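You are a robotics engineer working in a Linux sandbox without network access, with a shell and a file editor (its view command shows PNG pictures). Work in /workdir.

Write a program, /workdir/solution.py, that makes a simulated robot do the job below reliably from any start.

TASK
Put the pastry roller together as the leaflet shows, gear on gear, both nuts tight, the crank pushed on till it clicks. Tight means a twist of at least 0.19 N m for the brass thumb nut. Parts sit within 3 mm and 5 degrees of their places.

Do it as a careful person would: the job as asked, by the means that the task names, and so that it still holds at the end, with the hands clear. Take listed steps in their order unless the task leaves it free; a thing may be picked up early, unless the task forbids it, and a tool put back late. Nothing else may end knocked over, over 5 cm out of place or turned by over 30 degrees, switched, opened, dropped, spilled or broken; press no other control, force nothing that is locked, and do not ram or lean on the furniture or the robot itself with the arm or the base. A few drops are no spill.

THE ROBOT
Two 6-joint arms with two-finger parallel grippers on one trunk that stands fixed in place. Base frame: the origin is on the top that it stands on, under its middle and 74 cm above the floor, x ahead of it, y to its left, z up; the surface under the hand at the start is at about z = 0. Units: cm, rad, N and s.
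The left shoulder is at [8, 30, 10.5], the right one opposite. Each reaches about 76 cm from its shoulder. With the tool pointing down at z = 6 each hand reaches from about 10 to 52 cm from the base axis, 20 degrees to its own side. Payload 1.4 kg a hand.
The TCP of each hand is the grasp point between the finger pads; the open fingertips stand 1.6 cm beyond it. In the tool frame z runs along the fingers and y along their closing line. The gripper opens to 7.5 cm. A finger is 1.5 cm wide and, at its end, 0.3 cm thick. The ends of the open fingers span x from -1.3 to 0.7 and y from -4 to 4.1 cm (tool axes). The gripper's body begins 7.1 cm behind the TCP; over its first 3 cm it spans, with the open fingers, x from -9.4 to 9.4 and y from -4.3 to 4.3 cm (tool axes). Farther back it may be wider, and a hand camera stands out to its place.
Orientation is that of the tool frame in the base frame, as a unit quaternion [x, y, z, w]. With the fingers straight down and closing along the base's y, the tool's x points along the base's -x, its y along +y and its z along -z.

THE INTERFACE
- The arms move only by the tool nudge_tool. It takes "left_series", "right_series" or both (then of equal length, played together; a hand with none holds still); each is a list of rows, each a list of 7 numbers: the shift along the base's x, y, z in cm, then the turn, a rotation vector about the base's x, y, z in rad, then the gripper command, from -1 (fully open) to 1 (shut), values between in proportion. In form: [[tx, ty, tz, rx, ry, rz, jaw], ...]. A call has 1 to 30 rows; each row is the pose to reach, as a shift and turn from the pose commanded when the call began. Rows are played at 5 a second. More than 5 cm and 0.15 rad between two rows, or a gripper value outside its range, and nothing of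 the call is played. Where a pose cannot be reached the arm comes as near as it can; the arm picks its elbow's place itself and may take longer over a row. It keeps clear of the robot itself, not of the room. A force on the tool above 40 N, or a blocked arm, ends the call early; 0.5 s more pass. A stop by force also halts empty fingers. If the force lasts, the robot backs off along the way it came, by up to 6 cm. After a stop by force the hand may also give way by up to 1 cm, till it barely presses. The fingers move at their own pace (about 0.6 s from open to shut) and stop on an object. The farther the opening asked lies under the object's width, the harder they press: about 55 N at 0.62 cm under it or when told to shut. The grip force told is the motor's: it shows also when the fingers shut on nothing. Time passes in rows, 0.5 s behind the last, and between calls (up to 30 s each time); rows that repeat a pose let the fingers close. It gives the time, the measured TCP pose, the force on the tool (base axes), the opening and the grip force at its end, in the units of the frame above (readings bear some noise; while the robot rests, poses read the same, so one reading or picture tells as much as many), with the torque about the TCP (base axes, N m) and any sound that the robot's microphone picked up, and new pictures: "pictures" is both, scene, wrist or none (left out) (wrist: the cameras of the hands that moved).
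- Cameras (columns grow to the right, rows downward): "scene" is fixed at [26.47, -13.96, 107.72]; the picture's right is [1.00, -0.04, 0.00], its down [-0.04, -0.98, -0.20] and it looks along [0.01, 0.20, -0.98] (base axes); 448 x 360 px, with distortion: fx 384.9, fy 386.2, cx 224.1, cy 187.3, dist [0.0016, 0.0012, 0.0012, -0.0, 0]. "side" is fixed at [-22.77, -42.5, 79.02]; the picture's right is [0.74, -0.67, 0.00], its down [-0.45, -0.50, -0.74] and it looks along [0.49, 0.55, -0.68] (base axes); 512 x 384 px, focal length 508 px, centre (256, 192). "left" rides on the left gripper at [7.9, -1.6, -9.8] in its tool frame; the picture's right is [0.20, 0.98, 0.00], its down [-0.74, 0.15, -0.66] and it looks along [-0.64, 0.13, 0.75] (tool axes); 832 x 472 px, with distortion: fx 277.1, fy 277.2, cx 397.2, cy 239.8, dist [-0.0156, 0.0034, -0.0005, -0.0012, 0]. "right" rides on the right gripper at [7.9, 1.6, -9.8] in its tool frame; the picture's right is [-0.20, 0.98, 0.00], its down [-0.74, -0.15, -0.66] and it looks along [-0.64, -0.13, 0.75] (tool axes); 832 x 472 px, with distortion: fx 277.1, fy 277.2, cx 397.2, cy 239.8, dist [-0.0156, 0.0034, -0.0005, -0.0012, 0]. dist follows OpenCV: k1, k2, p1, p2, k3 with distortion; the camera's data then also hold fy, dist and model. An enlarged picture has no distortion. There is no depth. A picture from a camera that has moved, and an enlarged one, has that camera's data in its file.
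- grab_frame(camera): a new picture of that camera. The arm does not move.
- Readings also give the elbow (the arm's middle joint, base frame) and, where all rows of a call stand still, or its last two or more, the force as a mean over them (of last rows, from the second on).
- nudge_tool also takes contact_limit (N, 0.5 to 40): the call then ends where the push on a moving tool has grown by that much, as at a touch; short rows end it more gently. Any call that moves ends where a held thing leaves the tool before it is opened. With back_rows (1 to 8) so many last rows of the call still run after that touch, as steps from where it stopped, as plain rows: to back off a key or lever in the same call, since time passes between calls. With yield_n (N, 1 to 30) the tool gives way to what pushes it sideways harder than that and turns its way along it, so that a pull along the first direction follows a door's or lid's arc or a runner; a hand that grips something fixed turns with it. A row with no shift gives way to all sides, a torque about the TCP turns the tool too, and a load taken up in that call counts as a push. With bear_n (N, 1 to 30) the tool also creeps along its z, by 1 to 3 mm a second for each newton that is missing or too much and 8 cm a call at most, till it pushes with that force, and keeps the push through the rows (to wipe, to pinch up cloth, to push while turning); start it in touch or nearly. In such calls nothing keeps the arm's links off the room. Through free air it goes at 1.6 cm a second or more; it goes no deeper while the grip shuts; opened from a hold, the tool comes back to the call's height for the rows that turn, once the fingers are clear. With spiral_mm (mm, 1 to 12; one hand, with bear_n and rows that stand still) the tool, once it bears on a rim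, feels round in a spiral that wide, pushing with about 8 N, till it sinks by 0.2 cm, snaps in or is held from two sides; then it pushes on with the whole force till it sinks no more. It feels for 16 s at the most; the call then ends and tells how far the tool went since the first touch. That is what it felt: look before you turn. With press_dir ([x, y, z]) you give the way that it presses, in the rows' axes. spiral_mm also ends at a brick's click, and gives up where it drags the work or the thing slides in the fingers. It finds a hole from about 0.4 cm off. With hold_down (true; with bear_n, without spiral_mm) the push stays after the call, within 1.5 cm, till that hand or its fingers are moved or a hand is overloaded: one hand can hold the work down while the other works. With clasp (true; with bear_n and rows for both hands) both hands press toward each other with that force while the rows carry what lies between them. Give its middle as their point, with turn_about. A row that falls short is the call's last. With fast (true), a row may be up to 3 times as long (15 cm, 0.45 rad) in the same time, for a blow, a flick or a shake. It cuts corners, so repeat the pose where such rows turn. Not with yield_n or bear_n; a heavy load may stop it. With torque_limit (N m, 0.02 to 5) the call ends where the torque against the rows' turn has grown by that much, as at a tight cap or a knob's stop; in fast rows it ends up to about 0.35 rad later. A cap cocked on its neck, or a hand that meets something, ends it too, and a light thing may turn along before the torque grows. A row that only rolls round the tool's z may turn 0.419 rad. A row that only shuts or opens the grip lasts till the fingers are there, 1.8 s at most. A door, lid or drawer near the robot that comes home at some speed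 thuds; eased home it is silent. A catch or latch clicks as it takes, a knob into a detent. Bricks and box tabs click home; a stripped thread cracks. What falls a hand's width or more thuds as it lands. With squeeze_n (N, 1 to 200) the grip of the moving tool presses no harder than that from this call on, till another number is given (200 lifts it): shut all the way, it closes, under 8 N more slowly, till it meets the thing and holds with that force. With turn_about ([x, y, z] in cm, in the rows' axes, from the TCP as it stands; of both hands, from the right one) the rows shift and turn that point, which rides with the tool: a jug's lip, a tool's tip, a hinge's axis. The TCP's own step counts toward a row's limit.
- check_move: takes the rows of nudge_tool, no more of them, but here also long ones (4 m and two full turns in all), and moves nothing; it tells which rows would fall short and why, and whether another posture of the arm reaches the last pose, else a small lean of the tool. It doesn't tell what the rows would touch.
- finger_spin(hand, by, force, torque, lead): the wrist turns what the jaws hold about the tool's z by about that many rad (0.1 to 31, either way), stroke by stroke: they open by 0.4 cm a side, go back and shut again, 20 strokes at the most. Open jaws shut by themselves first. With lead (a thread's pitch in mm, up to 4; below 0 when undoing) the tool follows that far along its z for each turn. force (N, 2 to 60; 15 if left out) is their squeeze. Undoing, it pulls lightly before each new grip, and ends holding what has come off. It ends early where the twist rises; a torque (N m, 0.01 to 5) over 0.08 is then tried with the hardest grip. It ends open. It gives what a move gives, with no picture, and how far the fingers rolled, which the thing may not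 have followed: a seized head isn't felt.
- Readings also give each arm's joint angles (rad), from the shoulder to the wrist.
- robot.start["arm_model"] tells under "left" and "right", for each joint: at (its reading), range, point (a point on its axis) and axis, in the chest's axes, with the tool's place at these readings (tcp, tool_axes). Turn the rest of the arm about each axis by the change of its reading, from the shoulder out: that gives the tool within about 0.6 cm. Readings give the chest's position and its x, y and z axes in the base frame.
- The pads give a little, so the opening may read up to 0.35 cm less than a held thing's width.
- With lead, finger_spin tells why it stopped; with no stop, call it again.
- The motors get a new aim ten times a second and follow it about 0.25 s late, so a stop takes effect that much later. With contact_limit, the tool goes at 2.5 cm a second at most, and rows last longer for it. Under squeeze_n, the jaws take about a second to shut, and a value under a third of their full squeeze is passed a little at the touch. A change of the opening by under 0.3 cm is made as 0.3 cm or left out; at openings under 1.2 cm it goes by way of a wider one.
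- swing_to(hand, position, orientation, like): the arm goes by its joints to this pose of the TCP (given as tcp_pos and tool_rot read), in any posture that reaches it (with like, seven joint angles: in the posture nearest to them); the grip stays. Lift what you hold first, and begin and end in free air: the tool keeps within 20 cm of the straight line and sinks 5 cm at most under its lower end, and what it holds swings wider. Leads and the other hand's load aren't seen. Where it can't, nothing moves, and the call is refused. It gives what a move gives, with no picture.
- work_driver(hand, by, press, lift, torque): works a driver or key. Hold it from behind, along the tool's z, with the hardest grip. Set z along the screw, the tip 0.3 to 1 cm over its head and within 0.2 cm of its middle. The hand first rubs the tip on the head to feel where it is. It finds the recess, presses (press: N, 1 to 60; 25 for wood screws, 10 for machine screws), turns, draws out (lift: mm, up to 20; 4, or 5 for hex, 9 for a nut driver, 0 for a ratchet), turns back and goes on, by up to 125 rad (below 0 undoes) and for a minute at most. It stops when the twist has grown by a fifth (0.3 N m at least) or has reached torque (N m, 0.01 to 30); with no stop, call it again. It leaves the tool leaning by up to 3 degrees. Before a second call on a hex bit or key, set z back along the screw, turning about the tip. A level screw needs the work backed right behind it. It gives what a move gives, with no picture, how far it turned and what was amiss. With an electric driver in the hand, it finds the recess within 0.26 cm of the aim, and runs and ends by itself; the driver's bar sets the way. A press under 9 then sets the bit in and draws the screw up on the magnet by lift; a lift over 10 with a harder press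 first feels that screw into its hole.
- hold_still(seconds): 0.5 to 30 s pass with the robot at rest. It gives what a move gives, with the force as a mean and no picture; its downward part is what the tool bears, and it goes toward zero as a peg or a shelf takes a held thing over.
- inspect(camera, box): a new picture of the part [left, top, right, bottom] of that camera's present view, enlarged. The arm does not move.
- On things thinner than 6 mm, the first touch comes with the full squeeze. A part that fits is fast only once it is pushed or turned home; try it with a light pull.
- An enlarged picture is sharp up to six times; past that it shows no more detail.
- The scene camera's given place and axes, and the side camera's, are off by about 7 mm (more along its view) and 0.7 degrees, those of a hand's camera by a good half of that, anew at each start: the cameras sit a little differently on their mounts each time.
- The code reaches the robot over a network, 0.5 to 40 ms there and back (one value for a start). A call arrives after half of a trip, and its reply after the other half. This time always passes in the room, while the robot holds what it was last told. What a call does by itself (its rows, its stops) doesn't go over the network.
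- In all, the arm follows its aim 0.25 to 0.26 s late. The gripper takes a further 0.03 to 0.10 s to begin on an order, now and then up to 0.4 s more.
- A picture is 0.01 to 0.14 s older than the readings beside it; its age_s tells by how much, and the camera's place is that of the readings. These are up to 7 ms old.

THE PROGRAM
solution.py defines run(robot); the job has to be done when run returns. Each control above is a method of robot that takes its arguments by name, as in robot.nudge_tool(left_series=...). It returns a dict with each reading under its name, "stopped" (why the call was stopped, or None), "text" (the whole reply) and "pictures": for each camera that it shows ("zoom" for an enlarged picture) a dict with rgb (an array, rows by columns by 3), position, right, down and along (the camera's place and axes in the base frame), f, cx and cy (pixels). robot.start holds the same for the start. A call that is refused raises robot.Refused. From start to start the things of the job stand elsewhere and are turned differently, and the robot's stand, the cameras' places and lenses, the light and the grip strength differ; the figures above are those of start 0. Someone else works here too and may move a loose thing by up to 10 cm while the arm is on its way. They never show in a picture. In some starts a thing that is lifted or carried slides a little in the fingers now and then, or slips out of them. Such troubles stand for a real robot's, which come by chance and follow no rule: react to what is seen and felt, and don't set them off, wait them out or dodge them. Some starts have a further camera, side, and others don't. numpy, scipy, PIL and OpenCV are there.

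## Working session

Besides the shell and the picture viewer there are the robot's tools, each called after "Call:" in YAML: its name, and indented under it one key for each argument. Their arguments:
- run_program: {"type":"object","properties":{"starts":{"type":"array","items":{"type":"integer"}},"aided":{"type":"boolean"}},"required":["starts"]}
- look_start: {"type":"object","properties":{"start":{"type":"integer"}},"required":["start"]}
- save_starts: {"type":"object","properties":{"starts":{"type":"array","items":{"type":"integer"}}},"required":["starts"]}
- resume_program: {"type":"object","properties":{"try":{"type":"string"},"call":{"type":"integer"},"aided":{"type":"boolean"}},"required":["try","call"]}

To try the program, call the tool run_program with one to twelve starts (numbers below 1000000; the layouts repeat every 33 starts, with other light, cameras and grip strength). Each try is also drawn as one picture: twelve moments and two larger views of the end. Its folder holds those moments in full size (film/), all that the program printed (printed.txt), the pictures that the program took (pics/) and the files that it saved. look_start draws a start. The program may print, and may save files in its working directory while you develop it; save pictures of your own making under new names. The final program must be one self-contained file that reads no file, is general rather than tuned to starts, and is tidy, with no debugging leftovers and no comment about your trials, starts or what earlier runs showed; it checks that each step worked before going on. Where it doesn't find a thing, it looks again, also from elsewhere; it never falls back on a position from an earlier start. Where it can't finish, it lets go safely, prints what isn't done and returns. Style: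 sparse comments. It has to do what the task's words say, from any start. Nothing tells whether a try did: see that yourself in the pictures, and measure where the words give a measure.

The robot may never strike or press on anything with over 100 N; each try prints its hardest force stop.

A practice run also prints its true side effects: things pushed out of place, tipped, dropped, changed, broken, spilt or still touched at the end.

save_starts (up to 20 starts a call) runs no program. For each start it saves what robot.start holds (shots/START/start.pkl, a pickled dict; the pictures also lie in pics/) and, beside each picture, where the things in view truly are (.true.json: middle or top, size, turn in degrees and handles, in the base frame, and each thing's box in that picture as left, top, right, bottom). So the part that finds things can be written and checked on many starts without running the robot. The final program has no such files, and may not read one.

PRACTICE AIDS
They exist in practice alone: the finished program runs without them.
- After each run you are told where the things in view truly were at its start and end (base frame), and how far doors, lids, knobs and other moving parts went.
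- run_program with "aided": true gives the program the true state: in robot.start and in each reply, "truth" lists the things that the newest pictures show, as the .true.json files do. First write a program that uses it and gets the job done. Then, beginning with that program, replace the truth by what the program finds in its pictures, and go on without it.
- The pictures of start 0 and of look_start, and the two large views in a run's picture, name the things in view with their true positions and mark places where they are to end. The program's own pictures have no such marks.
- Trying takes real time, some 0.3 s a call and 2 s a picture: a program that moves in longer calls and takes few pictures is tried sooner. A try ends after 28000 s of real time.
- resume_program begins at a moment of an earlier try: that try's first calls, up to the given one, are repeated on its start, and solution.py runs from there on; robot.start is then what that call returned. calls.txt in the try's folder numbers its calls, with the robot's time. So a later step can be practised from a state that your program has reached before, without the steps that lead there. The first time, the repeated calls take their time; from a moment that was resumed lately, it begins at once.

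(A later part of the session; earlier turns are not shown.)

```bash
cd /workdir && cat src/8_parts.py
```

```text
# ---------------------------------------------------------- choosing grips

def ease(arm, part, tools, away, opening):
    """How freely the open hand gets to each tool pose from a shift away; -inf where it can't."""
    shape, tools = tools.shape[:-2], tools.reshape(-1, 4, 4)
    _, firsts, copies = np.unique(tools.round(2) + 0.0, axis=0, return_index=True, return_inverse=True)
    q = arm.joints_for(np.array([np.eye(4), shift(away)])[:, None] @ tools[firsts])
    slack = np.minimum.reduce([arm.leeway(q), q[..., 2] + 1.05, 1.25 - np.abs(q[..., 4])]).min(0)
    gaps, least = np.ones(len(firsts)), 0.075 * arm.cell.caution
    for postures in q:
        good = (slack > least) & (gaps > least)
        if good.any():
            gaps[good] = np.minimum(gaps[good], arm.gaps(postures[good], min(opening, 7.5), [part], False, 0.7, True))
    scores = 2 * np.minimum(slack, 0.25) + 0.5 * np.minimum(gaps, 0.6) + np.abs(tools[firsts, 2, 2])
    return np.where((slack > least) & (gaps > least), scores, -np.inf)[copies].reshape(shape)


def lying_ease(cell, part, poses):
    """By pose, then arm and grip."""
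    tools = poses[:, None] @ part.kind.grips
    return np.hstack([ease(arm, part, tools, 4 * Z, part.kind.width + 1.5) for arm in cell.arms])


def righting_ease(cell, part, poses):
    """By pose, then arm and pinch; far more for pinches that come from nearer the part's top."""
    kind, scores = part.kind, np.empty((len(poses), 2, len(part.kind.pinches)))
    for (i, arm), span in itertools.product(enumerate(cell.arms), set(kind.spans)):
        tools = poses[:, None] @ kind.pinches[kind.spans == span]
        scores[:, i, kind.spans == span] = ease(arm, part, tools, 4 * Z, span + 1.5)
    return (scores - 10 * kind.pinches[:, 2, 2]).reshape(len(poses), -1)


def seat_ease(cell, part, seat, grips):
    """By twin, then arm and grip; less where the camera would have a poor view of the seat's mouth."""
    tools, out = seat.pose @ part.kind.twins[:, None] @ grips, cell.frame.pose[:3, :3] @ seat.out
    mouth, away, scores = seat.pose[:3, 3] + (seat.depth + 0.4) * seat.out, (seat.depth - seat.release + 0.5) * out, []
    for arm in cell.arms:
        eyes = (tools @ arm.mount)[..., :3, 3] + seat.depth * seat.out
        poor = 1.5 * cell.assembly.hides(mouth, eyes, 0.25) + 0.7 * np.maximum(0, 4 - cell.assembly.distance(eyes))
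        released = shift(seat.release * out) @ cell.frame.pose @ tools
        scores.append(ease(arm, part, released, away, part.kind.width + 0.7) - poor)
    return np.hstack(scores)


def free_spots(cell, part, count, rests):
    """Poses in which a part can be laid in a tray or on the table between the trays, and a bonus for room."""
    random, sides = np.random.default_rng(0), [thing.centre[1] for thing in cell.trays + [cell.frame]]
    poses = flat(*random.uniform((10, min(sides) - 12, 0), (45, max(sides) + 12, 2 * np.pi), (6000, 3)).T)
    poses = poses @ np.array(rests)[random.integers(len(rests), size=len(poses))]
    points = apply(poses, thinned(part.model.points, 50))
    in_tray = np.any([tray.covers(points, -1.8).all(1) for tray in cell.trays], 0)
    on_table = ~np.any([tray.covers(points, 1.5).any(1) for tray in cell.trays], 0)
    on_table &= (poses[:, 1, 3] > min(sides)) & (poses[:, 1, 3] < max(sides))
    poses[in_tray, 2, 3] += TRAY_FLOOR
    poses = poses[in_tray | on_table][:6 * count]
    room = clearance([(part.model, poses)], cell.things([part, *cell.trays]) + cell.pegs, 3, floor=False)
    bonus = 0.2 * room - 0.05 * np.maximum(0, 20 - norm(poses[:, :2, 3]))
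    return poses[room > 1.2][:count], bonus[room > 1.2][:count, None]


def plan(cell, seat, parts):
    """A part for a seat, the arm and grip, and either its twin in the seat or a spot from which it can get there."""
    taking = np.vstack([lying_ease(cell, part, cell.grounded(part)[None]) for part in parts])
    part = parts[taking.max(1).argmax()]
    seating = seat_ease(cell, part, seat, part.kind.grips)
    worth, spot = np.where(seating > seating.max() - 1.2, seating, -np.inf).max(0), None
    if not np.isfinite(taking + worth).any():
        spots, bonus = free_spots(cell, part, 200, part.kind.rests)
        laying = lying_ease(cell, part, spots) + bonus
        for _ in range(3):
            onward = (laying + (laying + worth).max(1, keepdims=True)) / 3
            worth = onward.max(0)
            if np.isfinite(taking + worth).any():
                spot = spots[onward[:, np.argmax(taking.max(0) + worth)].argmax()]
                break
        else:
            part.lost, cell.caution = True, cell.caution / 2
            raise Failed(f'no hand can bring the {part.kind.name} to its place')
    best = np.argmax(taking.max(0) + worth)
    arm, grip = divmod(best, len(part.kind.grips))
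    twin = part.kind.twins[seating[:, best].argmax()]
    return parts[taking[:, best].argmax()], cell.arms[arm], part.kind.grips[grip], twin, spot


# ------------------------------------------------------- taking and laying

def see_held(cell, arm, doubt, picture=None):
    """Whether the part can be made out in the fingers, about as thought or slid; if so, its grip is refined."""
    part, expected, M = arm.held, arm.tool @ arm.grip, inv(arm.grip)
    picture = picture or arm.look(apply(expected, part.model.points), 1.5)
    picture.blockers, best, most = cell.things(), 0.0, 12
    for sunk, slide, swing, enough in ((0, doubt, 15 * doubt, 0.58), (0.7, 0.3, 4, 0.55), (0, 0.6, 8, 0.33), (0, 0.9, 30, 0)):
        prior = shift(0, 0, -sunk) @ expected
        spread = spread_of((slide, 0.05, slide), np.array([0.8, swing, 0.8]) * DEG, M[:3, 3] + M[:3, 2], M[:3, :3])
        T = capture([picture], part.model, prior, spread, 0.3, 400) if slide > doubt else prior
        T, _, found = fit([picture], part.model, T, spread, max(0.1, 1.5 * doubt), prior)
        matches = found * len(picture.visible(part.model, T)[0])
        say('see_held', slide, round(found, 2), twist(inv(expected) @ T) * [1, 1, 1, 57, 57, 57], round(matches))
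        if found > 1.15 * best and matches > 1.15 * most:
            best, most, part.pose = found, matches, T
        if best > enough:
            break
    if best > 0.2:
        arm.grip = inv(arm.tool) @ part.pose
    return best > 0.2


def pick(cell, arm, part, grip, width):
    cell.other(arm).park()
    arm.width, arm.trim = min(7.5, width + 1.5), np.zeros(6)
    arm.travel(arm.nearest(shift(0, 0, 4) @ part.pose @ grip))
    if not cell.confirm(part, [arm.look(part.points, 1.5)]):
        raise Failed(f'the {part.kind.name} is not where it was')
    if width > 6:
        arm.reach(shift(0, 0, 2) @ part.pose @ grip, 0.1)
    arm.reach(part.pose @ grip, 0.15)
    part.lost = True
    if norm(arm.miss()) > 0.6:
        raise Failed(f'the hand did not get down to the {part.kind.name}')
    arm.jaws(0)
    say('gripped', arm.opening, arm.miss())
    if abs(arm.opening + 0.1 - width) > 0.3:
        arm.jaws(width + 1.5)
        raise Failed(f'the fingers did not close on the {part.kind.name}')
    arm.held, arm.grip, arm.hold_width, arm.trim = part, inv(arm.tool) @ part.pose, arm.opening, np.zeros(6)
    arm.grip[1, 3] -= (arm.grip @ grip)[1, 3]
    if not see_held(cell, arm, 0.15):
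        let_go(arm, 1.5, 5 * Z)
        raise Failed(f'the {part.kind.name} cannot be made out in the fingers')
    part.lost = False
    arm.line(shift(0, 0, 4) @ arm.tool)


def let_go(arm, spare, away):
    arm.release()
    arm.jaws(arm.hold_width + 0.08 + spare)
    arm.trim = np.zeros(6)
    arm.line(shift(away) @ arm.pose_at(arm.goal), 1.2)


def lay_down(cell, arm, spot, sure=True):
    """Unless it is sure to stay as laid, the part has to be found anew."""
    part = arm.held
    arm.travel(arm.nearest(shift(0, 0, 4) @ spot @ inv(arm.grip)), settle=True)
    arm.learn(0.8)
    seen = see_held(cell, arm, 0.1)
    arm.line(shift(0, 0, -0.2) @ spot @ inv(arm.grip), 0.6, settle=True)
    say('laid', arm.miss())
    let_go(arm, 1.5, 5 * Z)
    part.pose, part.lost = spot, not (seen and sure)


def on_edge(part, spots, grip):
    """The spots, tilted a little where that spares the hand a steep lean; let go there, the part drops into place."""
    along, centre = (spots @ inv(grip))[:, :3, 2], shift(part.model.centre)
    tilt = np.clip(np.arccos(np.clip(-along[:, 2], -1, 1)) - 36 * DEG, 0, 15 * DEG)
    tilted = spots @ centre
    tilted[:, :3, :3] = rot(unit(np.cross(along, -Z)) * tilt[:, None]) @ tilted[:, :3, :3]
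    return spots @ inv(resting(part.model, spots)) @ resting(part.model, tilted @ inv(centre))


def put_aside(cell, arm):
    """Lays the held part down upright, or else so that it can be taken from nearer its top."""
    part = arm.held
    sides = [T for T in part.kind.falls if T[2, 2] < 0.5]
    as_held = [resting(part.model, turn(Y, np.pi) @ pose(arm.grip[:3, :3]))]
    for rests in filter(len, (part.kind.rests, sides, as_held)):
        spots, bonus = free_spots(cell, part, 500, rests)
        tilted = on_edge(part, spots, arm.grip) if len(part.kind.falls) else spots
        scores = ease(arm, part, tilted @ inv(arm.grip), 4 * Z, arm.hold_width + 1.5) + bonus[:, 0]
        best = [i for i in np.argsort(-scores)[:120] if np.isfinite(scores[i])]
        if best and rests is sides:
            scores[best] += righting_ease(cell, part, spots[best]).max(1).clip(-50)
        if best:
            return lay_down(cell, arm, tilted[max(best, key=scores.__getitem__)], sure=False)
    raise Failed(f'there is no place to lay the {part.kind.name}')


def turn_upright(cell, part):
    for attempt in itertools.count():
        if not part.tipped:
            return
        scores = righting_ease(cell, part, cell.grounded(part)[None])[0]
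        if attempt == 5 or not np.isfinite(scores).any():
            part.lost, cell.caution = True, cell.caution / 2
            raise Failed(f'the {part.kind.name} could not be turned upright')
        arm, best = divmod(scores.argmax(), len(part.kind.pinches))
        say('RIGHT', part.kind.name, arm, part.pose[2, :3], part.kind.pinches[best][:3, 2], part.kind.spans[best], (part.pose @ part.kind.pinches[best])[:3, 2])
        pick(cell, cell.arms[arm], part, part.kind.pinches[best], part.kind.spans[best])
        put_aside(cell, cell.arms[arm])
        cell.find_lost()


def fetch(cell, seat):
    """Takes a part for a seat in a grip that fits there, laying it down for a new grip if need be."""
    parts = [part for part in cell.parts if part.kind is seat.kind and part.seat is None]
    for _ in range(5):
        cell.find_lost()
        for part in parts:
            turn_upright(cell, part)
        part, arm, grip, twin, spot = plan(cell, seat, parts)
        say('FETCH', part.kind.name, arm.side, grip[:3, 3], grip[:3, 2], rotvec(twin[:3, :3]) / DEG, spot is not None and (spot[:2, 3], heading(spot) / DEG))
        pick(cell, arm, part, grip, part.kind.width)
        if spot is None:
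            return Fitting(cell, arm, seat, twin)
        lay_down(cell, arm, spot)
    raise Failed(f'the {seat.kind.name} could not be taken')


# ------------------------------------------------------------ fitting parts

class Fitting:
    """Bringing the part in an arm's fingers into its seat."""

    def __init__(self, cell, arm, seat, twin):
        self.cell, self.arm, self.seat, self.part, self.landmark = cell, arm, seat, arm.held, cell.assembly
        scores = seat_ease(cell, arm.held, seat, inv(arm.grip)[None])[:, cell.arms.index(arm)]
        self.twin = arm.held.kind.twins[scores.argmax()] if np.isfinite(scores).any() else twin

    @property
    def place(self):
        return self.cell.frame.pose @ self.seat.pose

    @property
    def outward(self):
        return self.place[:3, :3] @ self.seat.out

    def tool(self, out):
        """The tool pose that holds the part so many cm out of its seat."""
        return self.place @ shift(np.multiply.outer(out, self.seat.out)) @ self.twin @ inv(self.arm.grip)

    def offset(self):
        return (inv(self.place) @ self.arm.tool @ self.arm.grip)[:3, 3]

    def out(self):
        return self.offset() @ self.seat.out

    def push(self, force):
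        """What to add to the aims to push the part inward."""
        return self.arm.yielding(self.arm.goal, self.place[:3, 3], -force * self.outward)

    def see(self, doubt):
        """Measures the held part and the frame about its seat in one picture."""
        cell, arm, seat, part = self.cell, self.arm, self.seat, self.part
        mouth = shift((seat.depth - 1) * self.outward) @ self.place
        picture = arm.look(np.vstack(apply(np.array([mouth, arm.tool @ arm.grip]), part.model.points)), 1 + 12 * doubt)
        if not see_held(cell, arm, 0.03 + doubt / 6, picture if doubt < 0.1 else None):
            raise Failed(f'the {part.kind.name} cannot be made out in the fingers')
        centre = (inv(cell.frame.pose) @ mouth)[:3, 3]
        level = flat(*mouth[:2, 3], heading(mouth), FEET) @ shift(-centre * [1, 1, 0])
        spread = spread_of((doubt, doubt, 0.02), np.array([0.25, 0.25, 4 * doubt]) * DEG, centre)
        T, found = cell.fit_frame([picture], level, spread, 1.5 * doubt, [part])
        if found > 0.25:
            cell.place_frame(T)
        return found > 0.25

    def lowest(self):
        """How deep the fingers can go with the part and still open."""
        outs = np.linspace(0, self.seat.release + 0.7 * (self.seat.release > 0), 10)
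        q = self.arm.joints_for(self.tool(outs))
        gaps = np.where(self.arm.leeway(q) > 0, self.arm.gaps(q, self.part.kind.width + 0.7, load=False), -1)
        say('lowest', gaps, self.arm.leeway(q).min())
        if gaps.max() < -0.15:
            raise Failed(f'the {self.part.kind.name} sits badly in the fingers')
        return outs[np.argmax(gaps >= min(0.15, gaps.max()))]

    def sink(self, out, enough, step, aside=np.eye(4)):
        """Aims the part at so many cm out and tells whether it got in far enough; if need be, it feels round."""
        arm = self.arm
        arm.line(aside @ self.tool(out), step)
        for radius in (0.25, 0.5, 0.8):
            say('after', self.offset(), arm.reading['force'])
            if self.out() < enough:
                break
            waggle = self.place @ turn(self.seat.out, 0.1 * radius * np.sin(np.arange(13) * np.pi / 3)) @ inv(self.place)
            circle = shift(radius * np.vstack([spokes(self.outward, 12), 0 * Z])) @ waggle @ aside @ self.tool(out)
            arm.play(arm.nearest(circle), self.push(1 if self.seat.out is Z else 4))
        return self.out() < enough

    def caught(self):
        """Whether the seat holds the part from all sides."""
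        places, T = [], self.arm.pose_at(self.arm.goal)
        for aside in 0.9 * spokes(self.outward, 3):
            self.arm.line(shift(aside) @ T)
            places.append(self.offset())
        self.arm.line(T, settle=True)
        say('caught', norm(places - np.mean(places, 0)).mean(), np.array(places).ravel())
        return norm(places - np.mean(places, 0)).mean() < 0.55

    def enter(self):
        """Lines the part up by sight and brings it into the mouth of its seat."""
        arm, depth = self.arm, self.seat.depth
        self.lowest()
        arm.travel(arm.nearest(self.tool(depth + self.seat.wait)), settle=True)
        arm.learn(0.8)
        if not (self.see(0.4) or self.see(0.9)):
            raise Failed('the frame is not where it was')
        across = unit(np.cross(self.outward, self.part.centre - arm.camera[:3, 3]))
        along = np.cross(self.outward, across)
        for aside in shift(0.25 * np.array([0 * Z, 0 * Z, along, -along, across, -across])):
            self.lowest()
            arm.reach(self.tool(depth + 0.4), 0.3)
            self.see(0.08)
            arm.reach(aside @ self.tool(depth + 0.3))
            say('before', self.offset())
            if self.sink(depth - 0.8, depth - 0.45, 0.3, aside) and (self.part.model is not NUT or self.caught()):
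                return
            arm.line(self.tool(depth + 0.8))
            self.see(0.25)
        raise Failed(f'the {self.part.kind.name} did not go in')

    def lower(self):
        """Whether the part slides down its seat as far as the fingers can follow."""
        seat = self.seat
        *stages, last = np.linspace(seat.depth - 0.8, self.lowest(), int((seat.depth - seat.release) / 2.7) + 2)[1:]
        say('seated', last)
        return (all(self.sink(out, out + 0.7, 0.7) for out in stages)
                and self.sink(last - 0.2, last + 0.25 + 0.5 * seat.release, 0.7))

    def leave(self, spare, height):
        let_go(self.arm, spare, height * Z)
        self.cell.join(self.part, self.seat.pose @ self.twin)

    def gauge(self):
        """How far the part is seen to stand out of its seat; None if it is not there."""
        cell, seat, part, frame = self.cell, self.seat, self.part, self.cell.frame.pose
        picture = self.arm.look(apply(self.place, part.model.points), 4)
        picture.blockers = cell.things([cell.frame, *cell.mounted]) + [(part.model, part.pose)]
        spread = spread_of(0.25, (0.3 * DEG, 0.3 * DEG, DEG), seat.pose[:3, 3])
        seen = fit([picture], self.landmark, frame, spread, 0.35)[0]
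        picture.blockers = [(model, seen @ inv(frame) @ T) for model, T in cell.things([part])]
        poses = seen @ seat.pose @ part.kind.twins
        home = poses[merit([picture], part.model, poses, 0.4).argmax()]
        spread = spread_of(0.06 + 0.4 * seat.out, (2 + 3 * seat.out) * DEG)
        starts = home, capture([picture], part.model, home, spread, 0.25, 200)
        T, _, found = max((fit([picture], part.model, T, spread, 0.15, home) for T in starts), key=lambda f: f[2])
        say('gauge', part.kind.name, round(found, 2), twist(inv(home) @ T) * [1, 1, 1, 57, 57, 57], (inv(self.place) @ seen @ seat.pose)[:3, 3])
        out = (inv(home) @ T)[:3, 3] @ seat.out
        return out if found > 0.35 and out > -0.4 else None

    def check(self, allowed):
        """Sees that the part is home: looks again if in doubt, and presses it down if it stands proud."""
        cell, arm, part = self.cell, self.arm, self.part
        for attempt in range(6):
            out = self.gauge()
            if out is not None and out < allowed:
                return
            if out is not None and attempt % 2 and self.seat.out is Z:
                arm.width = part.kind.width - 0.9
                above = self.tool(self.seat.depth + 3)
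                arm.travel(arm.nearest(above))
                arm.line(self.tool(self.seat.release), settle=True)
                arm.line(above)
            else:
                arm.face(thinned(part.points, 20), 12, 24, 0.3)
        cell.join(part, None)
        part.lost = True
        raise Failed(f'the {part.kind.name} is not in its place')

    def set_in(self):
        for _ in range(3):
            self.enter()
            if self.lower():
                return self.leave(0.7, max(2.5, self.seat.depth - self.out() + 2))
            self.arm.line(self.tool(self.seat.depth + 1), 0.7)
        raise Failed(f'the {self.part.kind.name} stuck on its way in')
```

```bash
cd /workdir && cat tmp/x1.py; echo ----; cat tmp/x2.py; echo ----; cat tmp/off2.py; echo ----; cat tmp/sub.py; echo ---; cat tmp/show.sh; echo ---; cat tmp/vv.py; echo; ls runs | tail -30; df -h . | tail -1
```

```text
_mount, _recover, _move_frame = mount, recover, move_frame
def truth_all(c):
    t = c.call('grab_frame', camera='scene').get('truth') or []
    t = t if isinstance(t, list) else t['things']
    say('   ALL', '; '.join(f"{x['name'][-9:]} {x['centre']} y{x['yaw']:.0f} t{x.get('tilt')}" for x in t if x['name'] in NAMES))
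def move_frame(cell):
    say('survey', [len(a.sightings) for a in cell.arms], cell.frame.pose[:2, 3], round(heading(cell.frame.pose) / DEG, 1)); save(cell, 'survey')
    _move_frame(cell)
def mount(cell, seat):
    save(cell, 'SEAT %d' % SEATS.index(seat))
    _mount(cell, seat)
def recover(cell):
    truth_all(cell); save(cell, 'mishap'); _recover(cell)
----
_pick = pick
RND = {}
def pick(cell, arm, part, grip, width):
    _pick(cell, arm, part, grip, width)
    r = RND.setdefault('r', np.random.default_rng(int(abs(cell.robot.start['left_tcp_pos'][2]) * 1000)))
    if getattr(part, 'tested', False): return
    part.tested = True
    if r.random() > 0.35: return
    big = part.model.radius > 4.5
    tilt = r.uniform(0, 10) if big else r.uniform(15, 50)
    axis = rot(r.uniform(0, 6.3) * Z) @ X
    T = shift(0, 0, r.uniform(0, 1 if big else 3)) @ arm.tool
    for k in range(30):
        G = pose(rot(axis * tilt * DEG) @ T[:3, :3], T[:3, 3]); q = arm.nearest(G)
        if arm.gaps(np.linspace(arm.goal, q, 6)).min() > 0.5:
            arm.line(G, 1.5); break
        axis = rot(r.uniform(0, 6.3) * Z) @ X; tilt *= .95
    say('TESTDROP', part.kind.name, (arm.tool @ arm.grip)[2, :], )
    arm.release().lost = True
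    arm.jaws(width + 2); arm.jaws(width + 2)
    raise Failed('test drop')
----
exec(open('/workdir/tmp/lib.py').read())
class Fake: start = pickle.load(open('/workdir/shots/0/start.pkl', 'rb'))
def state(path):
    st = pickle.load(open(path, 'rb'))
    c = Cell(Fake); c.fixtures = [TRUNK, FAR_SIDE]
    def th(d):
        t = Thing(KINDS[d['kind']], d['pose']); t.__dict__.update({k: v for k, v in d.items() if k != 'kind'}); return t
    c.frame, c.trays, c.parts = th(st['frame']), [th(d) for d in st['trays']], [th(d) for d in st['parts']]
    for a, d in zip(c.arms, st['arms']):
        a.__dict__.update(d); a.calibrate(a.errors); a.held = None if d['held'] is None else c.parts[d['held']]
        a.housing = camera_model(a.given_mount)
    c.join(c.parts[0], c.parts[0].seat); c.pegs = [(PEGS, T) for T in st.get('pegs', [])]
    return c
def shot(path, c=None):
    s = pickle.load(open(path, 'rb')); d = dict(s['data']); d['rgb'] = cv2.imdecode(d['rgb'], -1)
    p = Picture(d, s['camera'], [(fingers_model(round(s['opening'], 1)), s['tool']), (PALM, s['tool'])], s['white']); p.s = s; p.q = s['q']
    if c: p.arm = c.arms[s['side'] == 'right']; p.arm.update(p)
    return p
def laststate(run): return sorted(glob.glob(f'/workdir/runs/{run}/state_*.pkl'), key=lambda f: int(f.split('_')[-1][:-4]))
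----
def sub(f,*pairs):
    s=open(f).read()
    for a,b in zip(pairs[::2],pairs[1::2]):
        assert a in s,(f,a); s=s.replace(a,b)
    open(f,'w').write(s)
def cut(f,a,b,new):
    s=open(f).read();i=s.index(a);j=s.index(b,i) if b else len(s);open(f,'w').write(s[:i]+new+s[j:])
---
#!/bin/sh
awk -v a="$2" -v b="$3" '{n=substr($1,2)+0} n>=a&&n<=b' /workdir/runs/$1/log.txt | grep -v "${5:-learn}" | sed 's/array(//g; s/np.float64//g; s/^\[\([0-9]*\) [0-9]*s [0-9]*\]/\1/; s/  */ /g' | uniq | cut -c1-${4:-170}
---
exec(open('/workdir/tmp/off2.py').read())
ims=[]
for a in sys.argv[2:]:
    r,s,n=a.split(':');p=shot('/workdir/runs/%03d_start%s/shots/%04d.pkl'%(int(r),s,int(n)));s=p.s
    items=[(KINDS[k].model,T) for k,T in s['things']]
    if s['held']: items.append((KINDS[s['held'][0]].model,s['tool']@s['held'][1]))
    k=int(sys.argv[1].split('x')[0])/p.size[0];im=None
    for it in items if 'n' not in sys.argv[1] else []:
        p.blockers=[o for o in items if o is not it];im=draw(p,[it],k,im)
    im=draw(p,[],k,im);cv2.putText(im,a,(3,14),0,.5,(255,0,0));ims.append(im)
sheet(ims,int(sys.argv[1].split('x')[1][0]))

030_start53
030_start54
030_start57
030_start58
030_start6
030_start63
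031_start12
031_start16
031_start17
031_start19
031_start20
031_start23
031_start27
031_start28
031_start30
031_start33
031_start47
031_start57
032_start13
032_start21
032_start24
032_start26
032_start28
032_start31
032_start32
032_start4
032_start5
032_start6
032_start7
032_start9
/dev/vda        252G  8.2G   73G  11% /
```

```bash
cd /workdir && cp -r src tmp/src_bak7 && cat tmp/lib.py && cat tmp/c11.py && cat tmp/q2.py && grep -h "out of reach" runs/03*/log.txt | cut -c1-400 | sort | uniq | head -8
```

```text
import pickle,sys,os,time,glob
for f in sorted(glob.glob('/workdir/src/[1-9]*.py')): exec(compile(open(f).read(),f,'exec'))
np.set_printoptions(precision=3,suppress=True,linewidth=200)
Model.halo=getattr(Model,'halo',.05)
def draw(p,items,k=1,im=None,gamma=.75):
    if im is None: im=cv2.resize((255*np.clip(p.rgb/230,0,1)**gamma).astype(np.uint8),None,fx=k,fy=k,interpolation=cv2.INTER_CUBIC if k>1 else cv2.INTER_AREA)
    for n,(m,T) in enumerate(items):
        P,t=p.visible(m,T)
        for e in(-.25,0,.25):
            for u,v in p.project(apply(inv(p.camera)@T,P+e*m.spacing*t))*k:
                if 0<=u<im.shape[1]-1 and 0<=v<im.shape[0]-1: im[int(v),int(u)]=[(255,0,255),(0,80,255)][n%2 if len(items)==2 else 0]
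    return im
def sheet(ims,cols,name='/workdir/tmp/a.png',w=None):
    if w: ims=[cv2.resize(i,(w,int(i.shape[0]*w/i.shape[1])),interpolation=cv2.INTER_AREA) for i in ims]
    h=max(i.shape[0] for i in ims);w=max(i.shape[1] for i in ims)
    ims=[np.pad(i,((0,h-i.shape[0]),(0,w-i.shape[1]),(0,0))) for i in ims];ims+=[ims[0]*0]*(-len(ims)%cols)
    cv2.imwrite(name,np.vstack([np.hstack(ims[k:k+cols]) for k in range(0,len(ims),cols)])[...,::-1])
def bundle(views,build,par,free,reaches,prior=.3):
    """views: dicts(pics,T,spread[,prior]); build(par,view)->Model"""
    par0=dict(par);nv=len(views)
    for reach in reaches:
        rows=[];cache={}
        for vi,v in enumerate(views):
            v.setdefault('prior',v['T'].copy())
            for p in v['pics']:
                key=getattr(p,'key',0)
                if key not in cache: cache[key]=(build(par,key),[build({**par,k:par[k]+1e-6},key) for k in free])
                m,ms=cache[key];T=v['T'];eye=(inv(T)@p.camera)[:3,3]
                e=edge_equations(p,m,T,reach)
                if e is None: continue
                allp,_=outline(m.edges,eye);P,_=p.visible(m,T)
                from scipy.spatial import cKDTree
                D=[]
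                for m2 in ms:
                    q,_=outline(m2.edges,eye);d,i=cKDTree(q).query(P);dp=(q[i]-P)/1e-6;dp[d>1e-4]=0;D.append(np.sum(dp*e[0][:,:3],1))
                J=np.zeros((len(P),6*nv+len(free)));J[:,6*vi:6*vi+6]=e[0]
                if free: J[:,6*nv:]=np.array(D).T
                rows.append((J,e[1],e[2]))
        J,r,c=map(np.concatenate,zip(*rows));B=np.zeros((J.shape[1],)*2);off=np.zeros(J.shape[1])
        for vi,v in enumerate(views): B[6*vi:6*vi+6,6*vi:6*vi+6]=np.linalg.inv(v['spread']);off[6*vi:6*vi+6]=twist(inv(v['prior'])@v['T'])
        for j,k in enumerate(free): B[6*nv+j,6*nv+j]=1/prior**2;off[6*nv+j]=par[k]-par0[k]
        x=np.zeros(len(off))
        for width in(6,4,3,2,2,2):
            w=c/(1+((r-J@x)/width)**2)**2;H=J.T*w@J+B;x=np.linalg.solve(H,J.T*w@r-B@off)
        for vi,v in enumerate(views): v['T']=v['T']@untwist(x[6*vi:6*vi+6])
        for j,k in enumerate(free): par[k]+=x[6*nv+j]
    sd=np.sqrt(np.diag(np.linalg.inv(H)))[6*nv:]
    print('med',np.median(np.abs(r[c>0])).round(2),'found',(w.sum()/c.sum()).round(2),' '.join(f'{k}={par[k]:.3f}±{s:.3f}' for k,s in zip(free,sd)))
def say(*a): print(*a)
exec(open('/workdir/tmp/t12.py').read().split("if __name__")[0]);exec(open('/workdir/tmp/lay2.py').read())
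D={**pickle.load(open('tmp/k0.pkl','rb')),**pickle.load(open('tmp/k1.pkl','rb'))}
LINES=[]
def say(*a):
    if a[0]=='rollers': LINES.append(a[1].round(2))
for run in [r for r in sorted(D) if r[:3] in sys.argv[2:] or r in sys.argv[2:]][int(sys.argv[1])::2]:
    d=D[run];st=laststate(run)[0];c=state(st);n=int(st.split('_')[-1][:-4]);s=int(run.split('start')[1])
    if None in [f and 1 for f in d['fing'].values()]: 
        for a in c.arms: d['fing'][a.side]=d['fing'][a.side] or (inv(a.mount),weight_of(np.eye(6)*1e4,.04,.3*DEG))
    for a in c.arms:
        f=d['fing'][a.side];a.finger_sighting=(f[0]@shift(-.12,0,0),f[1])
        a.sightings=[(o[2],o[3],weight_of(o[4],.04,.12*DEG)) for o in d['obs'] if o[0]==a.side and o[1]=='frame'][:7]
    c.calibrate();c.calibrate();c.parts,c.trays=[],[]
    files=[f for f in sorted(glob.glob(f'runs/{run}/shots/*.pkl')) if int(f[-8:-4])<=n]
    first=int(re.search(r'\[(\d+) \S+ \S+\] tray',open(f'runs/{run}/log.txt').read())[1])
    k=sum(int(f[-8:-4])<=first for f in files)-2
    P=[shot(f,c) for f in files];over=[p for p in P if p.size[0]==832 and p.f[0]<300][:6];rest=P[k:];T=things(s%33)+sum([tl(p.s) for p in P],[]);del P
    def view(region,count,near=30):
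        g=[p for p in rest if p.inside(p.project(apply(inv(p.camera),np.r_[region.mean(1),0][None])),60)[0]][:count]
        for p in g: rest.remove(p)
        LINES.append('V');c.last=g or c.last;return g
    c.view=view;LINES.clear()
    try: c.find_parts(over)
    except Failed as e: print(e)
    for p in c.last: p.cache={};p.arm=None;p.hand=[];p.explained=[]
    pickle.dump(([p.__dict__ for p in c.last],[(p.kind.name,p.pose) for p in c.parts+c.trays],[x for x in T if x['name']=='feed table'][0]),open(f'tmp/wide_{run}.pkl','wb'))
    it=iter([c.last,[],[]]);c.view=lambda *a:next(it);c.tell_rollers_apart()
    e=[min(norm(np.array(x['centre'])-p.centre) for x in T if x['name']==TN[p.kind.name]) for p in c.parts]
    print(run,LINES[-1],' '.join('%s%.2f%s'%(p.kind.name[:2],p.score,'(%.1f)'%x if x>.45 else '') for p,x in zip(c.parts,e)),flush=True)
exec(open('/workdir/tmp/off2.py').read()); exec(open('/workdir/tmp/lay2.py').read())
run=sys.argv[1];s=int(run.split('start')[1])%33
c=state(laststate('026_start0')[0]);fill(c,s)
F=[x for x in things(s) if 'frame' in x['name']][0];F=flat(*F['centre'][:2],F['yaw']*DEG,FEET)
W=Model(0.2).add(FRAME,F)
for p in c.parts: W.add(p.model,p.pose)
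W.gathered()
for f in sorted(glob.glob(f'/workdir/runs/{run}/shots/*.pkl'))[:int(sys.argv[2])]:
    p=shot(f);sp=spread_of(0.5,2*DEG,p.camera[:3,3])
    T=capture([p],W,np.eye(4),sp,0.7,600,400)
    for r in (.5,.3): T,_,fo=fit([p],W,T,4*sp,r)
    E=inv(p.s['tool'])@inv(T)@p.s['tool']
    print(f[-8:-4],p.s['side'][0],p.q.round(2),round(fo,2),(twist(E)*[1,1,1,57,57,57]).round(1))
[116 322s 430]   note 7 0.9 ["left hand out of reach, approached as far as the arm can: row 2 (row 2: the arm would meet the robot's body; short by 1.5 cm and 0.087 rad)"] {}
[117 323s 432]   note 5 1.1 ['left hand out of reach, approached as far as the arm can: row 3 (row 3: joint 4 at its end (1 is at the shoulder); short by 0.4 cm and 0.0 rad)'] {}
[119 325s 434]   note 15 0.7 ['left hand out of reach, approached as far as the arm can: row 1 (row 1: joint 4 at its end (1 is at the shoulder); short by 0.8 cm and 0.017 rad)'] {}
[121 327s 438]   note 22 1.6 ['left hand out of reach, approached as far as the arm can: row 1 (row 1: joint 4 at its end (1 is at the shoulder); short by 1.2 cm and 0.052 rad)'] {}
[122 328s 439]   note 22 1.0 ['left hand out of reach, approached as far as the arm can: row 1 (row 1: joint 4 at its end (1 is at the shoulder); short by 1.1 cm and 0.052 rad)'] {}
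[124 329s 442]   note 26 1.0 ['left hand out of reach, approached as far as the arm can: row 1 (row 1: joint 4 at its end (1 is at the shoulder); short by 0.5 cm and 0.0 rad)'] {}
[125 331s 444]   note 12 2.1 ['left hand out of reach, approached as far as the arm can: row 8 (row 8: joint 4 at its end (1 is at the shoulder); short by 1.0 cm and 0.017 rad)'] {}
[137 349s 465]   note 5 0.7 ["left hand out of reach, approached as far as the arm can: row 1 (row 1: the arm would meet the robot's body; short by 0.5 cm and 0.0 rad)"] {}
```

```bash
cd /workdir && tmp/show.sh 032_start28 590 730 230 | head -90
```

```text
590 PRINT Mishap: test drop.
591 ALL ler frame [21.3, 4.6, 7.8] y16 t0; s bearing [28.9, 8.9, 7.1] y-164 t0; s bearing [12.6, 4.1, 7.1] y-164 t0; cer block [28.9, 8.9, 9.9] y-164 t0; cer block [12.6, 4.1, 9.9] y-164 t0; ure block [28.9, 8.8, 12.5] y-164 t0; u
591 saved mishap
596 see_frame [(0.49), (0.49)] [ 0.04 0.25 -0.26 0.75 -0.01 0.06]
601 found nut [([42.34, 33.14, 0.92]), [-0., -0., -1.]), 1.39), ([42.34, 33.14, 0.92]), [ 0., -0., -1.]), 1.37), ([42.3 , 33.12, 0.49]), [0., 0., 1.]), 1.34), ([42.3 , 33.12, 0.49]), [ 0., -0., 1.]), 1.33), ([42.3 , 33.12, 0.48]),
607 found nut [([42.18, 33.2 , 0.62]), [ 0., -0., 1.]), 1.46), ([42.17, 33.2 , 0.62]), [-0., -0., 1.]), 1.45), ([42.18, 33.2 , 0.62]), [ 0., -0., 1.]), 1.45), ([42.18, 33.21, 1.1 ]), [ 0., 0., -1.]), 1.43), ([42.18, 33.21, 1.1 ]),
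607 RIGHT nut 0 [ 0.01 0. -1. ] [ 0.52 -0.33 0.79] 2.56 [ 0.49 0.37 -0.79]
609 confirm nut 0.57 0.0 [ 0.15 -0.02 -0.15 -0.01 0. 0.04]
609 PRINT Mishap: the nut is not where it was.
610 ALL ler frame [21.3, 4.6, 7.8] y16 t0; s bearing [28.9, 8.9, 7.1] y-164 t0; s bearing [12.6, 4.1, 7.1] y-164 t0; cer block [28.9, 8.9, 9.9] y-164 t0; cer block [12.6, 4.1, 9.9] y-164 t0; ure block [28.9, 8.8, 12.5] y-164 t0; u
610 saved mishap
615 see_frame [(0.5), (0.5)] [ 0.21 -0.24 0.08 -0.13 0.24 0.34]
619 found nut [([42.22, 33.19, 0.71]), [0., 0., 1.]), 1.68), ([42.22, 33.19, 0.71]), [-0., 0., 1.]), 1.68), ([42.22, 33.19, 0.71]), [-0., 0., 1.]), 1.67), ([42.22, 33.2 , 1.21]), [-0., 0., -1.]), 1.67), ([42.22, 33.2 , 1.21]), [-0
626 found nut [([42.2 , 33.14, 0.92]), [0., 0., 1.]), 1.5), ([42.18, 33.14, 0.95]), [-0., 0., 1.]), 1.5), ([42.21, 33.13, 0.91]), [0., 0., 1.]), 1.46), ([42.22, 33.13, 1.39]), [ 0., -0., -1.]), 1.4), ([42.22, 33.13, 1.39]), [ 0., 
626 FETCH nut left [0. 0.24 1.87] [-0. -0.24 -0.97] [ 0. 0. 30.] False
628 confirm nut 0.42 0.91 [-0.03 -0.02 -0.15 -0. 0. 0.04]
631 gripped 2.46 [-0.04 -0.04 0.28]
632 see_held 0.15 0.3 [-0.05 -0.1 -0.06 -0.79 0.36 0.01] 27
632 see_held 0.3 0.28 [ 0.03 -0.46 -0.29 -3.14 0.2 0.01] 25
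632 see_held 0.6 0.29 [-0. -0.29 -0.18 -2.5 0.27 0. ] 26
632 see_held 0.9 0.4 [ -0.13 -0.66 0.48 -52.59 -0.32 0.07] 49
633 lowest [0.07 0.2 0.34 0.48 0.61 0.75 0.86 0.97 1.11 1.22] 0.31737345580135634
637 see_held 0.09666666666666666 0.37 [ 0.01 -0. -0.05 0.08 0.2 -0.01] 49
637 see_held 0.3 0.4 [-0. 0.02 -0.69 2.04 1.13 -0. ] 49
637 see_held 0.6 0.38 [ 0.03 0.06 -0.73 3.82 -0.01 -0.04] 43
637 see_frame [(0.65), (0.65)] [ 0.1 -0.04 -0.03 0.01 -0.2 0.22]
637 lowest [0.13 0.26 0.4 0.53 0.66 0.79 0.91 1.03 1.16 1.23] 0.31679731788019616
639 see_held 0.043333333333333335 0.33 [ 0. -0.01 -0.03 -0.08 0.33 -0. ] 43
639 see_held 0.3 0.42 [ 0. 0.02 -0.62 2.05 0.83 -0. ] 51
639 see_held 0.6 0.43 [ 0.01 0.03 -0.62 2.2 0.73 -0.01] 53
639 see_frame [(0.64)] [-0.08 0.06 -0. 0.31 0.05 -0.16]
642 before [0.04 0.03 1.68]
643 after [ 0.06 -0.12 1.02] [-1.7, -2.9, 4.2]
644 after [-0.35 -0.1 0.57] [-1.1, 4.2, -0.4]
648 caught 0.495570933575918 [-0.09 0.18 0.76 -1.01 -0.19 0.37 -0.38 -0.5 0.42]
649 on stud [-0.27 -0.11 0.6 ]
650 note 3 1.1 ['heard: thud'] {'heard': 'thud'}
652 gauge nut 0.23 [ 0.09 -0.03 -0.47 0.28 0.77 0. ] [0. 0.11 0.03]
655 gauge nut 0.4 [-0.09 -0.16 -2.34 0.82 -2.91 0. ] [-0.04 -0.09 0.05]
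658 gauge nut 0.26 [-0.05 0.13 -1.5 -2.21 -1.82 -0. ] [-0.09 0.03 0.09]
661 gauge nut 0.12 [-0.22 -0.12 -1.03 3.16 -5.09 -0.01] [-0.07 -0.05 0.17]
663 gauge nut 0.16 [ 0.03 -0.01 0.02 1.19 -1.12 0. ] [-0.07 -0.09 0.11]
666 gauge nut 0.23 [ 0.02 -0. -0.59 -0.36 1.3 0. ] [-0.03 0.01 0.02]
668 PRINT Mishap: the nut is not in its place.
669 ALL ler frame [21.3, 4.6, 7.8] y16 t0; s bearing [28.9, 8.9, 7.1] y-164 t0; s bearing [12.6, 4.1, 7.1] y-164 t0; cer block [28.9, 8.9, 9.9] y-164 t0; cer block [12.6, 4.1, 9.9] y-164 t0; ure block [28.9, 8.9, 12.5] y-164 t0; u
669 saved mishap
674 see_frame [(0.57), (0.57)] [-0.12 -0.08 -0.12 -0.42 0.11 -0.22]
678 found nut [([25.17, 11.62, 1.25]), [0. , 0.6, 0.8]), 0.32), ([23.73, 11.86, 0.87]), [0. , 0.1, 1. ]), 0.26), ([23.43, 11.89, 0.81]), [-0., -0., -1.]), 0.26), ([20.25, 10.37, 0.95]), [-0. , 0.6, 0.8]), 0.25), ([19.51, 11.3 , 0.
682 found nut []
686 found nut [([12.04, -1.05, 0.88]), [-0. , 1. , -0.2]), 0.78), ([11.98, -2.26, 1.19]), [0. , 1. , 0.1]), 0.75), ([25.81, 10.01, 2.5 ]), [0. , 0.7, 0.8]), 0.46), ([32.31, 8.51, 1.57]), [-0., 1., 0.]), 0.43), ([26.99, 10.2 , 2.85
690 found nut []
695 found nut [([11.87, 36.61, -0.02]), [0., 0., 1.]), 1.46), ([11.87, 36.6 , -0.02]), [ 0., -0., 1.]), 1.46), ([11.87, 36.6 , -0.02]), [0., 0., 1.]), 1.46), ([11.88, 36.59, 0.11]), [ 0., -0., -1.]), 1.41), ([11.88, 36.57, 0.11]),
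700 found nut [([12.14, 36.81, 0.31]), [-0., 0., 1.]), 1.57), ([12.14, 36.81, 0.3 ]), [-0., -0., 1.]), 1.56), ([12.14, 36.81, 0.31]), [-0., -0., 1.]), 1.55), ([12.14, 36.82, 0.79]), [-0., 0., -1.]), 1.47), ([12.14, 36.82, 0.79]), 
700 PRINT Mishap: no hand can bring the nut to its place.
701 ALL ler frame [21.3, 4.6, 7.8] y16 t0; s bearing [28.9, 8.9, 7.1] y-164 t0; s bearing [12.6, 4.1, 7.1] y-164 t0; cer block [28.9, 8.9, 9.9] y-164 t0; cer block [12.6, 4.1, 9.9] y-164 t0; ure block [28.9, 8.9, 12.5] y-164 t0; u
701 saved mishap
705 see_frame [(0.56), (0.56)] [ 0.14 -0.04 0.02 -0.3 -0.07 0.41]
710 found nut [([12.15, 36.7 , 0.75]), [-0., -0., -1.]), 1.63), ([12.15, 36.7 , 0.75]), [ 0., 0., -1.]), 1.63), ([12.15, 36.7 , 0.75]), [ 0., 0., -1.]), 1.63), ([12.15, 36.71, 0.27]), [0., 0., 1.]), 1.6), ([12.14, 36.71, 0.27]), [
715 found nut [([12.09, 36.71, 0.77]), [ 0., 0., -1.]), 1.26), ([12.09, 36.7 , 0.75]), [ 0., 0., -1.]), 1.26), ([12.09, 36.71, 0.77]), [ 0., 0., -1.]), 1.25), ([12.05, 36.73, 0.32]), [-0.1, -0. , 1. ]), 1.24), ([12.06, 36.8 , 0.46
715 PRINT Mishap: the nut could not be turned upright.
716 ALL ler frame [21.3, 4.6, 7.8] y16 t0; s bearing [28.9, 8.9, 7.1] y-164 t0; s bearing [12.6, 4.1, 7.1] y-164 t0; cer block [28.9, 8.9, 9.9] y-164 t0; cer block [12.6, 4.1, 9.9] y-164 t0; ure block [28.9, 8.9, 12.5] y-164 t0; u
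716 saved mishap
720 see_frame [(0.5), (0.5)] [-0.03 0.02 -0.07 -0.07 -0.19 -0.22]
725 found nut [([12.13, 36.71, 0.89]), [ 0., 0., -1.]), 1.49), ([12.11, 36.72, 0.43]), [-0., -0., 1.]), 1.49), ([12.13, 36.71, 0.89]), [ 0., 0., -1.]), 1.49), ([12.13, 36.71, 0.89]), [ 0., -0., -1.]), 1.49), ([12.12, 36.72, 0.43])
```

```bash
cd /workdir && OMP_NUM_THREADS=1 python tmp/vv.py 400x4n 32:28:604 32:28:607 32:28:623 32:28:626 32:28:609 32:28:628 32:28:632 32:28:700 && grep -c "found nut" runs/0{29,30,31,32}*/log.txt | grep -v ":2$" | tr '\n' ' '
```

```text
runs/029_start6/log.txt:4 runs/030_start33/log.txt:4 runs/030_start42/log.txt:4 runs/031_start12/log.txt:4 runs/032_start21/log.txt:6 runs/032_start28/log.txt:20 runs/032_start31/log.txt:15 runs/032_start32/log.txt:6 runs/032_start4/log.txt:4 runs/032_start5/log.txt:4 runs/032_start7/log.txt:6 runs/032_start9/log.txt:8 
```

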